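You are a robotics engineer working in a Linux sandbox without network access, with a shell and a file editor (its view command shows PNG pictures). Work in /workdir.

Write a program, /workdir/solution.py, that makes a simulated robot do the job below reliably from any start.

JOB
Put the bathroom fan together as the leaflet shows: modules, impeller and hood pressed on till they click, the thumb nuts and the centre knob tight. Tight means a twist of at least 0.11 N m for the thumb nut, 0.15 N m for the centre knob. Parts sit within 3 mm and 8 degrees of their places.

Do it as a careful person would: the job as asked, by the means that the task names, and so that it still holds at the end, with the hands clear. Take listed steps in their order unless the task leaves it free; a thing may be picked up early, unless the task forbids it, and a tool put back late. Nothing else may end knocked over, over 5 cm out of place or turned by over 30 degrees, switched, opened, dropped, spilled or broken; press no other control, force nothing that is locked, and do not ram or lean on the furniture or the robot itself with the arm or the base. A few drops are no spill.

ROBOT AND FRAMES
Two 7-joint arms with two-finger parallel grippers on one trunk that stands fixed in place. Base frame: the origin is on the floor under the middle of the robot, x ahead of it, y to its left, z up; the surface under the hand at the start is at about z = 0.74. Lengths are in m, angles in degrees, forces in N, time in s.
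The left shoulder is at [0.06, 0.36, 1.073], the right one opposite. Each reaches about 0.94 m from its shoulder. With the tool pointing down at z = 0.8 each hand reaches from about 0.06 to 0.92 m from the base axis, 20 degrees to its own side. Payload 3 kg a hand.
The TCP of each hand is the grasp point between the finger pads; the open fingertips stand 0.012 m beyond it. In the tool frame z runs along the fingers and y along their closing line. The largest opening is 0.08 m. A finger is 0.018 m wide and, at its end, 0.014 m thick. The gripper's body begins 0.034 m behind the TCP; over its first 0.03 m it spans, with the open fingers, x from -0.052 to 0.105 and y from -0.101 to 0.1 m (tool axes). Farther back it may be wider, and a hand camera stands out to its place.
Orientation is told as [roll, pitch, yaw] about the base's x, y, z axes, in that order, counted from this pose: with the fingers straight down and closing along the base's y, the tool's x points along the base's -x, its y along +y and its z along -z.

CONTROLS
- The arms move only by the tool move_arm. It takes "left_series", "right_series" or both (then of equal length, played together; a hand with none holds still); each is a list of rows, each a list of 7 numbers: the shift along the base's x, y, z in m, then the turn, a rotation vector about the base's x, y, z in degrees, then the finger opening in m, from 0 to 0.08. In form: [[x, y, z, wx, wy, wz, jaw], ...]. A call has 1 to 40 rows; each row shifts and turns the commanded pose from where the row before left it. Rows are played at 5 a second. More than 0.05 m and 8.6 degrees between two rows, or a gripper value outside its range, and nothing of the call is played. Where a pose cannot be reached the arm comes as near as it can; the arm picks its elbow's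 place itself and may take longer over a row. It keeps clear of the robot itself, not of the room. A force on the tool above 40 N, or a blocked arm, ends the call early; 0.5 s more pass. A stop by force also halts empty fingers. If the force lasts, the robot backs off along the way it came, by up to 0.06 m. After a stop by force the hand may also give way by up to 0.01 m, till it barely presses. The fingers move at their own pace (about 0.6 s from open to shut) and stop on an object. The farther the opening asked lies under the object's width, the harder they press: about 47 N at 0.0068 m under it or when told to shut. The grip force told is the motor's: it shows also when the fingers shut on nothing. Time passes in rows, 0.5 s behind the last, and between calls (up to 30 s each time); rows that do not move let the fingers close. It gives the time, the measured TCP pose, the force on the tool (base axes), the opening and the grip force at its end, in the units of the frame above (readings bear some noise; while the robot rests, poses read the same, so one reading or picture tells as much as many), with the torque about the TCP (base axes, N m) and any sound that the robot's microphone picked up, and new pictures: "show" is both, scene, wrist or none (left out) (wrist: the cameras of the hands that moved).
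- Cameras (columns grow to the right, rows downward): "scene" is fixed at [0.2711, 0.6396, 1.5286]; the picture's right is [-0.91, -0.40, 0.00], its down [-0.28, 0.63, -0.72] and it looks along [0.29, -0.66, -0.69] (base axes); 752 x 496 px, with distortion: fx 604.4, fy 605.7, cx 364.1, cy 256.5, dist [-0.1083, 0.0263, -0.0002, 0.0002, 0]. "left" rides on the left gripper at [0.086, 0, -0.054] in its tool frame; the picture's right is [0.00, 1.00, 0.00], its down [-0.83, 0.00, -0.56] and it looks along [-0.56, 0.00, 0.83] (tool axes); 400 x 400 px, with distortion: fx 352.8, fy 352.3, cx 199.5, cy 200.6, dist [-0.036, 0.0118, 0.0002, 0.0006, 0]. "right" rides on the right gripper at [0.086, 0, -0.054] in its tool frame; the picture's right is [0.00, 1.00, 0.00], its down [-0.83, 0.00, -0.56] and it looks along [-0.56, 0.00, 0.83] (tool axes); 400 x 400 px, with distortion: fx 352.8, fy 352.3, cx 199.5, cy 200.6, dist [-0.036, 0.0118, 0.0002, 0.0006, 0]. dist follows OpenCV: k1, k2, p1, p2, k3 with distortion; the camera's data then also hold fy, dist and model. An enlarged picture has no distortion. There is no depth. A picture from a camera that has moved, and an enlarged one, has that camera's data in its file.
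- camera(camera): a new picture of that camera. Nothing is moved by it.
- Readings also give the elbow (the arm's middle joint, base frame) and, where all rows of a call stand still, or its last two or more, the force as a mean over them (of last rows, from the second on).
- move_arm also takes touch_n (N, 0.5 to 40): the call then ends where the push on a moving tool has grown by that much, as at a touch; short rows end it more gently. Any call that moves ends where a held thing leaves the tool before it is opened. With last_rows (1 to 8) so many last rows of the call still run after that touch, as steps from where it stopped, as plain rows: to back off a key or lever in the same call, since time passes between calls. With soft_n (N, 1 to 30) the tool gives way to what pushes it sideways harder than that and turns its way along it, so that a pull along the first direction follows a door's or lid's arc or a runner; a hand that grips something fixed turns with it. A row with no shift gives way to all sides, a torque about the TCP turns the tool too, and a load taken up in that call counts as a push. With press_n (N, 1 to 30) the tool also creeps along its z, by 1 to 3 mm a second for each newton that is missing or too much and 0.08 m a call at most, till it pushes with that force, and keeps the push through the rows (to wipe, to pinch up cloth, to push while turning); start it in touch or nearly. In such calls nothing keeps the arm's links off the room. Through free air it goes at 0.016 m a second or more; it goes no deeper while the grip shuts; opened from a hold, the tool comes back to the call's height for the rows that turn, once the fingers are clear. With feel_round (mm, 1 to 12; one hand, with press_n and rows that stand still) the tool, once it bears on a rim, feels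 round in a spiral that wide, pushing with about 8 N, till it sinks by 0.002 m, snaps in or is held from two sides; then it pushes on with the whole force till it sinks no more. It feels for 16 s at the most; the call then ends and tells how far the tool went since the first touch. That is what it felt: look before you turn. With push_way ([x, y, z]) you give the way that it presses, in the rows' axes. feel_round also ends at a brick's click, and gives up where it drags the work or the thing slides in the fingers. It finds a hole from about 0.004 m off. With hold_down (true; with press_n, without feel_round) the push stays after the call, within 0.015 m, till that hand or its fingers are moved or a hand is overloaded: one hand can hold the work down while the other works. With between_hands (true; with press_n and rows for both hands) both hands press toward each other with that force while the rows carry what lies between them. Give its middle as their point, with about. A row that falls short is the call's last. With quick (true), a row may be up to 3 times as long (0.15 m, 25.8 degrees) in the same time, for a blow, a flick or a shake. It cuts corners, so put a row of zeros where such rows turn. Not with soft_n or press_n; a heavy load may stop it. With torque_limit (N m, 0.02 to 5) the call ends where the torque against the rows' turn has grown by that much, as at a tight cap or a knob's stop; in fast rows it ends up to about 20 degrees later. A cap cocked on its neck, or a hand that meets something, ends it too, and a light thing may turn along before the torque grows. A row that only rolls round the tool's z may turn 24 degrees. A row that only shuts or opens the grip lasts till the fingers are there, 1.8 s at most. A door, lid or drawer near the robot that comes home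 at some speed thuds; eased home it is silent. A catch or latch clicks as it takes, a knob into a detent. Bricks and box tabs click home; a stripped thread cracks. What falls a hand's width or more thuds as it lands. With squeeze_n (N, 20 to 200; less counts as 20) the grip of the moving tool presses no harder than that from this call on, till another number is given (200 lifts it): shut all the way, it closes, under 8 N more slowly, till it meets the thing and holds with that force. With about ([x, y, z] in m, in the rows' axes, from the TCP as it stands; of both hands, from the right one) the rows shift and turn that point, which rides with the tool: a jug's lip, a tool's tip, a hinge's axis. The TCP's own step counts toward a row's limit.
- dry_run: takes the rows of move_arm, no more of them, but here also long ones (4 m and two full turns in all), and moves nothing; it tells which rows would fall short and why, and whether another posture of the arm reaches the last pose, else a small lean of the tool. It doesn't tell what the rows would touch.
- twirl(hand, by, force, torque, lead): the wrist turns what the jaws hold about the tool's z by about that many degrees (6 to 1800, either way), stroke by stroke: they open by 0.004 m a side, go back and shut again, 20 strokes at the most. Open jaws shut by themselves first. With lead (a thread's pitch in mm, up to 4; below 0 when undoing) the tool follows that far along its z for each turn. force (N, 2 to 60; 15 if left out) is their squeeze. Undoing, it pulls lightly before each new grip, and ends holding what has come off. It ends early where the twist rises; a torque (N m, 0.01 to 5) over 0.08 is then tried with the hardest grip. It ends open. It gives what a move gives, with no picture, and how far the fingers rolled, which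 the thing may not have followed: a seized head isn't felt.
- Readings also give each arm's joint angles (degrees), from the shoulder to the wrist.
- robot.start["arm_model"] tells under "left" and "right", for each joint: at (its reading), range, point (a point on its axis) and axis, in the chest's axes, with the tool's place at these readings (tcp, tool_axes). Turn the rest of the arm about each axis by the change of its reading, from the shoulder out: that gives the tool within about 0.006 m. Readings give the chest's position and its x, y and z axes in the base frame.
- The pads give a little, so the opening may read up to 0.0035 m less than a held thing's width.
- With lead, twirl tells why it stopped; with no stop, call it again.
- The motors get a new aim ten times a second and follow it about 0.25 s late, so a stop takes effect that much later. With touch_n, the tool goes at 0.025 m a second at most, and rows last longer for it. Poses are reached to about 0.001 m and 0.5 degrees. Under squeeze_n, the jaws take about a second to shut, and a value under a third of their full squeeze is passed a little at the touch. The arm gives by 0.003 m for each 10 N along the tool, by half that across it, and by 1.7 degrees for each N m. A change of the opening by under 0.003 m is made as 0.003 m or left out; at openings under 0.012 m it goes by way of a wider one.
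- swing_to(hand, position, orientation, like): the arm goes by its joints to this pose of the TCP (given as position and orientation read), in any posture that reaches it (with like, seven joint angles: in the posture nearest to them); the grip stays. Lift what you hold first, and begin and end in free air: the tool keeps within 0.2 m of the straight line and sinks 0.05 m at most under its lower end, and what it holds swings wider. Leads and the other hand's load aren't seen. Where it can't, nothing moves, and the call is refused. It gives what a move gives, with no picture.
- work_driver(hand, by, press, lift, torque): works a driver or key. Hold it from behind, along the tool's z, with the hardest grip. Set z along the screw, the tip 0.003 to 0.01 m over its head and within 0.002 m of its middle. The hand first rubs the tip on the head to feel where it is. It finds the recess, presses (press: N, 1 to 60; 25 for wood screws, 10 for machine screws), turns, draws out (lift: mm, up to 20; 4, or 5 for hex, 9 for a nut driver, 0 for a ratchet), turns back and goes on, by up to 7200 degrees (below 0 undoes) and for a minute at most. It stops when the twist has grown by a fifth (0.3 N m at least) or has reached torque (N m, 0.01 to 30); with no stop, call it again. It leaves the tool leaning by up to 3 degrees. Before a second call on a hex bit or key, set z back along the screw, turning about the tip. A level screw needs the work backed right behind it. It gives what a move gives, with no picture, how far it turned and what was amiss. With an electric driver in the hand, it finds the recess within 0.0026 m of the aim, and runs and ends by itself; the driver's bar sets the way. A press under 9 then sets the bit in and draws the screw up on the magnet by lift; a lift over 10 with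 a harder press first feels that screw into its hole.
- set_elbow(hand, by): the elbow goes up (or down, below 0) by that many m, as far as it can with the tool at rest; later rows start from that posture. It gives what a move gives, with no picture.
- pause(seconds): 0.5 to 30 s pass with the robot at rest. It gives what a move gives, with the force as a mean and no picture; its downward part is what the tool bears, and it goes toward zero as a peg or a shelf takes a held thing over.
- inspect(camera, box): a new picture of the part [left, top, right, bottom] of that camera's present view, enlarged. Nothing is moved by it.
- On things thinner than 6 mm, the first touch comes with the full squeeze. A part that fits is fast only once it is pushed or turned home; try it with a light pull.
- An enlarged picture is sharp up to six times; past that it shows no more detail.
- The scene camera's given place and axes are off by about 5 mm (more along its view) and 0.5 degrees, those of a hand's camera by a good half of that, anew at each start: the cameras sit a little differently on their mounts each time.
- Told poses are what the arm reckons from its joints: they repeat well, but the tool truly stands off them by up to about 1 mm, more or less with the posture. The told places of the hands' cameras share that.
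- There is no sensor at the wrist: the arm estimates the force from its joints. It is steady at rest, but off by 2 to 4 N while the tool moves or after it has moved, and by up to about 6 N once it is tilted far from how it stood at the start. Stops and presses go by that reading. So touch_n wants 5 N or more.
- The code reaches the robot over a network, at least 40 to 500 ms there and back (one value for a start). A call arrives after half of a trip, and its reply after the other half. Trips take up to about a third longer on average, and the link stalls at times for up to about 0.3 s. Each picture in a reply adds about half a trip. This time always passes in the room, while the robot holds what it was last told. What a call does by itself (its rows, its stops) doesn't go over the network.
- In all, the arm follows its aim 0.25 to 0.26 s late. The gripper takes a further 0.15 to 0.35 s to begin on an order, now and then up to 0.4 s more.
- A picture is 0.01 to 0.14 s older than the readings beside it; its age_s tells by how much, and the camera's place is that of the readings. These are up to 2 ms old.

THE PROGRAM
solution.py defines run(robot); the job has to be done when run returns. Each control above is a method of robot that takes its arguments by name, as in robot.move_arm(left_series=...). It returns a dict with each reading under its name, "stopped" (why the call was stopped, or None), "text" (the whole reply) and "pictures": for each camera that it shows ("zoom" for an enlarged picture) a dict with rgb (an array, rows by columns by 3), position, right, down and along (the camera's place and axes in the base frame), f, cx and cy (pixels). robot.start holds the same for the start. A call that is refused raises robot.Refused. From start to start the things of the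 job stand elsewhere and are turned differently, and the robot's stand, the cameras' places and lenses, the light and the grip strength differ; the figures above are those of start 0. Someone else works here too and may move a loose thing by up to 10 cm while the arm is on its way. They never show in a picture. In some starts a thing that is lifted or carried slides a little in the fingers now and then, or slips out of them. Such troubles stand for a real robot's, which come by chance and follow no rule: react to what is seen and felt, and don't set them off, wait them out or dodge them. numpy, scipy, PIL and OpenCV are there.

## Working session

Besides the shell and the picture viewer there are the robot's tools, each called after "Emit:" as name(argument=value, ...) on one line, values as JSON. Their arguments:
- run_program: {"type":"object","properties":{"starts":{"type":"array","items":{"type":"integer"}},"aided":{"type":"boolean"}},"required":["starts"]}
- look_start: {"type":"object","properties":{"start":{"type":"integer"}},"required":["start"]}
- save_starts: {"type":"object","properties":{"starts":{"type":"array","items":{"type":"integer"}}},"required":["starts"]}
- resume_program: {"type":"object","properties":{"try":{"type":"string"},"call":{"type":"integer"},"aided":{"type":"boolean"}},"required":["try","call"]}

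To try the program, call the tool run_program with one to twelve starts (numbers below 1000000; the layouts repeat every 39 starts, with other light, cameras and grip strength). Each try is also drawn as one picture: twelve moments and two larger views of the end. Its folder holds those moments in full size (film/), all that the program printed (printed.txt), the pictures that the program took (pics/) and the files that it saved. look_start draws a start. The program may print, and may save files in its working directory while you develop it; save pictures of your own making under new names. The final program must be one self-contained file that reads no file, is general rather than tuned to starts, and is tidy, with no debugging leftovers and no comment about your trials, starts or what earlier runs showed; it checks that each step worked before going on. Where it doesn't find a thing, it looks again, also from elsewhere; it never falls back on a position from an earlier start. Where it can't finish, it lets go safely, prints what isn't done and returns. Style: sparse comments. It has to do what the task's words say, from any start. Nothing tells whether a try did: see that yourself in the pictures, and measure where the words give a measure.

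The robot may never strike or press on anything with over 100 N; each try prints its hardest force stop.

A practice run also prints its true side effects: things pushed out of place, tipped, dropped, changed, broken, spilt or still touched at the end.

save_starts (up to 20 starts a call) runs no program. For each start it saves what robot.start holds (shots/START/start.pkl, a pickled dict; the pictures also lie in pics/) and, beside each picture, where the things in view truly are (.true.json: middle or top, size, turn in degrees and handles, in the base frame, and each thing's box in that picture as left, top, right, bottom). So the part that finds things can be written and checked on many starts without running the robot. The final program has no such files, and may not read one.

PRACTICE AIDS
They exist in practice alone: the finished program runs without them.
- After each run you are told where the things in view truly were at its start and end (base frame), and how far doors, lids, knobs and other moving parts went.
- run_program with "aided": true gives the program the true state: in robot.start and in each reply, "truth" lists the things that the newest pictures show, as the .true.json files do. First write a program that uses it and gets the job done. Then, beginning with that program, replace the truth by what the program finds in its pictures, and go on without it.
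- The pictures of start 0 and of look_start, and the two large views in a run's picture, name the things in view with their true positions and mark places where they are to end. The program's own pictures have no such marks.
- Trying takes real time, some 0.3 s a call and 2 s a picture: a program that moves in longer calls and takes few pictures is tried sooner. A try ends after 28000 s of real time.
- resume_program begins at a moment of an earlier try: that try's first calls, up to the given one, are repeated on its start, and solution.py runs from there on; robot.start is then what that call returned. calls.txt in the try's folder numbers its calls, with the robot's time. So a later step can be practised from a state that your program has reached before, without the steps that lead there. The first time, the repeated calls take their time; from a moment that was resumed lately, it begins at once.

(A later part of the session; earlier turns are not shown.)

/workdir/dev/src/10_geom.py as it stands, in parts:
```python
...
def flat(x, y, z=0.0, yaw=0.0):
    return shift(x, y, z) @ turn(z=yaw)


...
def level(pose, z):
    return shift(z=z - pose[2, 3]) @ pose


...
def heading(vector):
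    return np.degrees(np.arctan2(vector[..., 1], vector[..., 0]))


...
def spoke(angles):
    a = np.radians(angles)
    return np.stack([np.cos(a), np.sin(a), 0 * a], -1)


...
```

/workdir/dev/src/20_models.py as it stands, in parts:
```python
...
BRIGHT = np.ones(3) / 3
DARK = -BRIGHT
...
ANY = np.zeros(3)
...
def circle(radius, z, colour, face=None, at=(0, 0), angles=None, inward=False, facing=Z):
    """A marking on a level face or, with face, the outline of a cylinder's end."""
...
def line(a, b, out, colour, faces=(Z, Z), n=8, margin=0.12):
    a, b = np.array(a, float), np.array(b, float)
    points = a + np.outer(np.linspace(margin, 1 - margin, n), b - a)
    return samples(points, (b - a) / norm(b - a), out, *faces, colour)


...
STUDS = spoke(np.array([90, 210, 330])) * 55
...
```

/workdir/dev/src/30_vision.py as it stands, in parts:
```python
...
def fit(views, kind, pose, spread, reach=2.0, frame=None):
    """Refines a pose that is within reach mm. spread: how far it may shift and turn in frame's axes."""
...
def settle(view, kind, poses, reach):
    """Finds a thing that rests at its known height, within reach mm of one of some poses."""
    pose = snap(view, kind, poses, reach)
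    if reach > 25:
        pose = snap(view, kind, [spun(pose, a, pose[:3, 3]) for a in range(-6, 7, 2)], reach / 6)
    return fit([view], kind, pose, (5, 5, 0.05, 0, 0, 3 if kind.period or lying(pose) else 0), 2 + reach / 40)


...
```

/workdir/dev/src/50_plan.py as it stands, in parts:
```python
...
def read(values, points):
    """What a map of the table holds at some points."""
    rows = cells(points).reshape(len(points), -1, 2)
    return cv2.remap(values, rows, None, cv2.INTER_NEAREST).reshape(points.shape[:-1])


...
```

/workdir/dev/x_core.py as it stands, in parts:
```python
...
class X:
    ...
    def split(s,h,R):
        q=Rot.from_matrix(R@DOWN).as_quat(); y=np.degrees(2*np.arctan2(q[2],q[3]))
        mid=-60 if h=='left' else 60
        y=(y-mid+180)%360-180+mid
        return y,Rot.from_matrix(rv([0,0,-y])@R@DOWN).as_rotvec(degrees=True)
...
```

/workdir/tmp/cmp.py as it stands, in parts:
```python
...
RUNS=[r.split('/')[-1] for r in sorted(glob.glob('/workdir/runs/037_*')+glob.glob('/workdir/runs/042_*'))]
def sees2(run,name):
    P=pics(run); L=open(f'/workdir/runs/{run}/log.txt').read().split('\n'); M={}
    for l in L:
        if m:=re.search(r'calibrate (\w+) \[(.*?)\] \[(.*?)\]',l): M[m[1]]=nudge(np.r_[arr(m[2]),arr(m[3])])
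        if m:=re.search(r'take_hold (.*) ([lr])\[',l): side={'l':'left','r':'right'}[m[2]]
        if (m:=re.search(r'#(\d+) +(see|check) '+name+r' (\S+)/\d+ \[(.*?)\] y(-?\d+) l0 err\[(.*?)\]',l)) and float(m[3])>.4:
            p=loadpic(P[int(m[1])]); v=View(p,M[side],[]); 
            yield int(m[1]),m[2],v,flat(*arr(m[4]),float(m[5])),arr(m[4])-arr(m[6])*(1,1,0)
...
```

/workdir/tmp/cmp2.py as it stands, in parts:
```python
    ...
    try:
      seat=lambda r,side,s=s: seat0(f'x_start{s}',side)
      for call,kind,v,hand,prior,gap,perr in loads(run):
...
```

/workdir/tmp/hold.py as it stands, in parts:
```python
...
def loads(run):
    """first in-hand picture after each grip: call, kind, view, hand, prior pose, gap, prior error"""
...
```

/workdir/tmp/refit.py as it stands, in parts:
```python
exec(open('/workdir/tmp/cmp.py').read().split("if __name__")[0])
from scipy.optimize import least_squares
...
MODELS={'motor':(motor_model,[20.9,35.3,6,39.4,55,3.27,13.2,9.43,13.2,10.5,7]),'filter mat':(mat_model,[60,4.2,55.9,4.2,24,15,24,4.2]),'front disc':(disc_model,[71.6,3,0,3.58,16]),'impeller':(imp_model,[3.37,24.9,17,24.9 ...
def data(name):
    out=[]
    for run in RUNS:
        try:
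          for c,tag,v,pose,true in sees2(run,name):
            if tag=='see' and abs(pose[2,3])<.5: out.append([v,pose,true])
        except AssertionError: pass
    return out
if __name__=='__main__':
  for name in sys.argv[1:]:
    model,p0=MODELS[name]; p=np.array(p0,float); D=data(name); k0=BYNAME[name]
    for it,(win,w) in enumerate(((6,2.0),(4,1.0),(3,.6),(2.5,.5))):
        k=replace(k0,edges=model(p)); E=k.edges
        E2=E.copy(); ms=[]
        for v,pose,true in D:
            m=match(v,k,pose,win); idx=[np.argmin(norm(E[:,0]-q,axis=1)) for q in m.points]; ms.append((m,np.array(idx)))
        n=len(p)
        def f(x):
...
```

```bash
cd /workdir; python3 - <<'E'
import re,glob,numpy as np
R={}
for f in glob.glob('runs/042_*/log.txt'):
    for l in open(f):
        if m:=re.search(r' (see|see_load|check|identify) ([a-z ]+) (\d\.\d\d)/(\d+) .*err\[(.*?)\]',l):
            e=np.array([*map(float,m[5].split())])
            if np.hypot(*e[:2])<2.5: R.setdefault((m[2],m[1]),[]).append(float(m[3]))
for k,v in sorted(R.items()): print(k,len(v),np.percentile(v,(0,10,50,100)).round(2))
E
cat > tmp/e.py <<'E'
exec(open('/workdir/tmp/refit.py').read().split("if __name__")[0])
def mm(p,c1,c2):
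    rows = [circle(20.85, 35.7, ANY, Z), circle(6, 39.4, ANY, angles=range(0, 360, 15))]
    for stud in STUDS:
        a = heading(stud)
        rows.append(circle(3.25, p, DARK, at=stud, angles=range(0, 360, 20)))
        rows.append(circle(9.55, p, c1, Z, stud, a + np.linspace(-115, 115, 20)))
        rows.append(circle(9.55, p, c2, -Z, stud, a + np.linspace(-115, 115, 12)))
        for out in (spoke(a + 90), spoke(a - 90)):
            rows.append(line(*(np.outer((30, 48), spoke(a)) + 7.05 * out + p * Z), out + Z, c1, (Z, out), 6))
    return np.vstack(rows)
k0=BYNAME['motor']; KS=[k0]+[replace(k0,edges=mm(p,*c)) for p in (14.2,14.5) for c in((BRIGHT,ANY),(ANY,BRIGHT),(BRIGHT,BRIGHT))]
D=data('motor')
H=[]
for run in RUNS:
    s=int(run.split('start')[1])%39; seat0=seat; seat=lambda r,side,s=s: seat0(f'x_start{s}',side)
    H+=[q for q in loads(run) if q[1].name=='motor']; seat=seat0
for kk in KS:
    F=[settle(v,kk,[level(pose,0)],4) for v,pose,_ in D]; e=[]
    for f_,(v,pose,true) in zip(F,D):
        a=(pose[:3,3]-v.pose[:3,3])*(1,1,0); a/=norm(a); d=f_.pose[:3,3]-true; e.append((d@a,d@np.cross(Z,a)))
    r=[]
    for call,kind,v,hand,prior,gap,perr in H:
        fr=flat(*hand[:3,3],heading(hand[:3,1])-90); f=fit([v],kk,prior,(2,0.7,2,0.2,1.5,2),3.0,fr); r.append([f.support,*((f.pose[:3,3]-prior[:3,3])@fr[:3,:3]+perr)])
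    print(np.percentile([f_.support for f_ in F],(0,10,50)),np.mean(e,0),np.std(e,0),'held',np.percentile(np.array(r)[:,0],(0,10,50)),np.median(r,0)[1:],np.std(r,0)[1:])
E
python3 tmp/e.py
```

```text
('back plate', 'identify') 5 [0.43 0.55 0.85 1.  ]
('back plate', 'see') 484 [0.7  0.88 0.96 1.  ]
('capacitor', 'check') 10 [0.93 0.94 0.96 0.97]
('capacitor', 'identify') 11 [0.94 0.94 1.   1.  ]
('capacitor', 'see') 11 [0.95 0.95 1.   1.  ]
('capacitor', 'see_load') 9 [0.17 0.19 0.21 0.29]
('centre knob', 'check') 14 [0.81 0.84 0.92 0.97]
('centre knob', 'identify') 10 [0.73 0.76 0.86 0.93]
('centre knob', 'see') 7 [0.8  0.83 0.9  0.95]
('centre knob', 'see_load') 9 [0.13 0.14 0.19 0.25]
('filter mat', 'check') 7 [0.8  0.83 0.91 0.98]
('filter mat', 'identify') 7 [0.9  0.94 0.97 1.  ]
('filter mat', 'see') 8 [0.48 0.48 0.63 0.8 ]
('filter mat', 'see_load') 7 [0.08 0.09 0.18 0.92]
('front disc', 'check') 7 [0.61 0.63 0.7  0.81]
('front disc', 'identify') 14 [0.75 0.85 0.95 1.  ]
('front disc', 'see') 8 [0.75 0.83 0.88 0.93]
('front disc', 'see_load') 7 [0.09 0.1  0.2  0.95]
('hood', 'check') 7 [0.99 0.99 1.   1.  ]
('hood', 'identify') 2 [0.41 0.47 0.7  0.98]
('hood', 'see') 117 [0.72 0.79 0.97 1.  ]
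('hood', 'see_load') 82 [0.12 0.15 0.2  0.98]
('humidity module', 'check') 9 [0.72 0.73 0.92 1.  ]
('humidity module', 'identify') 15 [0.56 0.62 0.82 1.  ]
('humidity module', 'see') 47 [0.35 0.49 0.67 1.  ]
('humidity module', 'see_load') 31 [0.2  0.31 0.41 0.89]
('impeller', 'check') 8 [0.88 0.88 0.9  0.97]
('impeller', 'identify') 11 [0.62 0.79 0.92 0.96]
('impeller', 'see') 12 [0.83 0.84 0.92 1.  ]
('impeller', 'see_load') 14 [0.03 0.03 0.09 0.98]
('motor', 'check') 11 [0.56 0.57 0.63 0.79]
('motor', 'identify') 10 [0.67 0.71 0.76 0.8 ]
('motor', 'see') 13 [0.48 0.49 0.53 0.66]
('motor', 'see_load') 8 [0.11 0.12 0.18 0.28]
('rubber bush', 'check') 33 [0.91 0.96 0.96 1.  ]
('rubber bush', 'identify') 37 [0.45 0.94 1.   1.  ]
('rubber bush', 'see') 51 [0.9  0.94 1.   1.  ]
('rubber bush', 'see_load') 70 [0.   0.   0.05 0.19]
('thumb nut', 'check') 60 [0.52 0.61 0.82 0.99]
('thumb nut', 'identify') 84 [0.16 0.17 0.77 0.99]
('thumb nut', 'see') 63 [0.4  0.43 0.82 0.95]
('thumb nut', 'see_load') 32 [0.06 0.11 0.24 0.54]
('timer module', 'check') 9 [0.72 0.72 0.83 1.  ]
('timer module', 'identify') 18 [0.46 0.63 0.82 1.  ]
('timer module', 'see') 43 [0.38 0.48 0.67 0.98]
('timer module', 'see_load') 24 [0.2  0.22 0.34 0.95]Traceback (most recent call last):
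  File "/workdir/tmp/e.py", line 1, in <module>
    exec(open('/workdir/tmp/refit.py').read().split("if __name__")[0])
    ~~~~^^^^^^^^^^^^^^^^^^^^^^^^^^^^^^^^^^^^^^^^^^^^^^^^^^^^^^^^^^^^^^
  File "<string>", line 1
    exec(open('/workdir/tmp/cmp.py').read().split("
                                                  ^
SyntaxError: unterminated string literal (detected at line 1)
```

```bash
cd /workdir; python3 - <<'E'
s=open('tmp/cmp.py').read(); open('tmp/lib.py','w').write(s.split("if __name__")[0]+'''
def data(name):
    out=[]
    for run in RUNS:
        try:
          for c,tag,v,pose,true in sees2(run,name):
            if tag=='see' and abs(pose[2,3])<.5: out.append([v,pose,true])
        except AssertionError: pass
    return out
def held(name):
    global seat
    H=[]
    for run in RUNS:
        s=int(run.split('start')[1])%39; seat0=seat; seat=lambda r,side,s=s: seat0(f'x_start{s}',side)
        H+=[q for q in loads(run) if q[1].name==name]; seat=seat0
    return H
''')
s=open('tmp/e.py').read().split('\n'); s[0]="exec(open('/workdir/tmp/lib.py').read())"
s='\n'.join(s); i=s.index('H=[]'); j=s.index('for kk in KS'); s=s[:i]+"H=held('motor')\n"+s[j:]; open('tmp/e.py','w').write(s)
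E
python3 tmp/e.py
```

```text
[0.45 0.49 0.55] [ 0.67 -0.16] [0.68 0.59] held [0.31 0.52 0.61] [0.82 0.12 0.74] [1.35 0.89 0.57]
[0.57 0.76 0.88] [ 0.1  -0.16] [0.57 0.58] held [0.49 0.59 0.68] [-0.22  0.13  0.37] [0.95 0.85 0.48]
[0.57 0.76 0.89] [ 0.1  -0.16] [0.57 0.58] held [0.63 0.69 0.74] [-0.13  0.16  0.36] [0.93 0.83 0.45]
[0.57 0.76 0.88] [ 0.1  -0.16] [0.57 0.58] held [0.58 0.63 0.71] [-0.28  0.13  0.39] [0.92 0.84 0.45]
[0.57 0.77 0.92] [-0.04 -0.15] [0.55 0.57] held [0.52 0.57 0.66] [-0.48  0.14  0.29] [0.86 0.86 0.49]
[0.58 0.77 0.92] [-0.04 -0.15] [0.55 0.57] held [0.61 0.65 0.73] [-0.4   0.17  0.28] [0.87 0.84 0.48]
[0.57 0.77 0.92] [-0.04 -0.15] [0.55 0.57] held [0.61 0.65 0.7 ] [-0.45  0.16  0.29] [0.87 0.85 0.49]
```

```bash
cd /workdir; grep -n "!!\|>\|scan\|rummage\|unwind" runs/042_start73/log.txt | tail -32 | cut -c1-230; grep -h "heard" runs/042_*/log.txt | grep -o "heard: [a-z ,]*" | sort | uniq -c; grep -n "nut" runs/042_start69/log.txt | grep "check\|tilt1[0-9][0-9]" | cut -c1-150 | tail
```

```text
412: 590.8 #493   scan r[ 690.  -450.3  429.8] y0 t14
413: 597.9 #496   scan l[520.4 320.2 430.2] y0 t14
414: 601.1 #498   scan l[430.  150.5 429.9] y0 t14
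415: 604.6 #500   scan l[660.2  60.1 429.8] y0 t14
416: 609.2 #502   scan l[690.3 451.  430.6] y0 t14
417: 612.6 #504   scan l[519.7 320.  380.3] y-45 t14
418: 612.6 #505   rummage thumb nut
429: 622.6 #517   scan l[429.7 150.5 379.9] y-45 t14
430: 622.6 #518   rummage thumb nut
442: 633.5 #531   scan l[660.3  60.1 379.9] y-45 t14
443: 633.5 #532   rummage thumb nut
461: 649.7 #551   scan l[689.4 451.2 379.8] y-45 t14
462: 649.7 #552   rummage thumb nut
474: 665.0 #566   scan r[659.3 -59.4 379.7] y-45 t14
475: 665.0 #567   rummage thumb nut
497: 684.0 #590   scan r[ 519.3 -320.4  379.8] y-45 t14
498: 684.0 #591   rummage thumb nut
513: 697.1 #607   scan r[ 430.  -149.8  379.5] y-45 t14
514: 697.1 #608   rummage thumb nut
524: 708.6 #619   scan r[ 689.6 -450.4  379.2] y-45 t14
525: 708.6 #620   rummage thumb nut
547: 727.1 #643     > ['right hand out of reach, approached as far as the arm can: row 15 (row 15: joint 1 at its end (1 is at the shoulder); short by 0.0']
548: 728.0 #644     > ['right hand out of reach, approached as far as the arm can: row 1 (row 1: joint 1 at its end (1 is at the shoulder); short by 0.007']
549: 728.0 #644   !! install the right hand was stopped: out of reach
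551: 729.9 #646     > ['right hand out of reach, approached as far as the arm can: row 1 (row 1: joint 1 at its end (1 is at the shoulder); short by 0.028']
552: 731.0 #647   !! recover the right hand was stopped: out of reach
554: 733.1 #649     > ['right hand out of reach, approached as far as the arm can: row 1 (row 1: joint 1 at its end (1 is at the shoulder); short by 0.025']
555: 734.2 #650   !! recover the right hand was stopped: out of reach
557: 736.3 #652     > ['right hand out of reach, approached as far as the arm can: row 1 (row 1: joint 1 at its end (1 is at the shoulder); short by 0.025']
558: 737.3 #653   !! recover the right hand was stopped: out of reach
559: 742.0 #654  unwind J[ 96.7 -69.2 -86.8 107.  -68.8  86.8  23.7]
560: 746.6 #655  unwind J[-32.1  14.6  17.5 112.3  -5.1  54.1 -12.1] None
     79 heard: snap
213: 467.7 #257   check thumb nut 0.94/82 [681.8 -73.1  28.3] y-10 l0 err[-0.2  0.9  0.3] tilt0
230: 700.4 #302   check thumb nut 0.67/82 [677.6 -75.4  23.1] y-12 l0 err[-0.4  0.6  0.1] tilt0
244: 735.2 #320   check thumb nut 0.93/88 [720.   10.1  28.4] y-12 l0 err[0.  0.1 0.4] tilt0
272:1075.5 #402   check thumb nut 0.71/82 [711.9  11.7  23.7] y-10 l0 err[-0.1  0.6  0.7] tilt0
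578:1537.2 #699   check thumb nut 0.86/83 [615.7   2.7  28.4] y-10 l0 err[-0.3  0.7  0.4] tilt0
595:1767.7 #740   check thumb nut 0.65/82 [612.1   4.   23.5] y-11 l0 err[0.1 0.  0.5] tilt0
```

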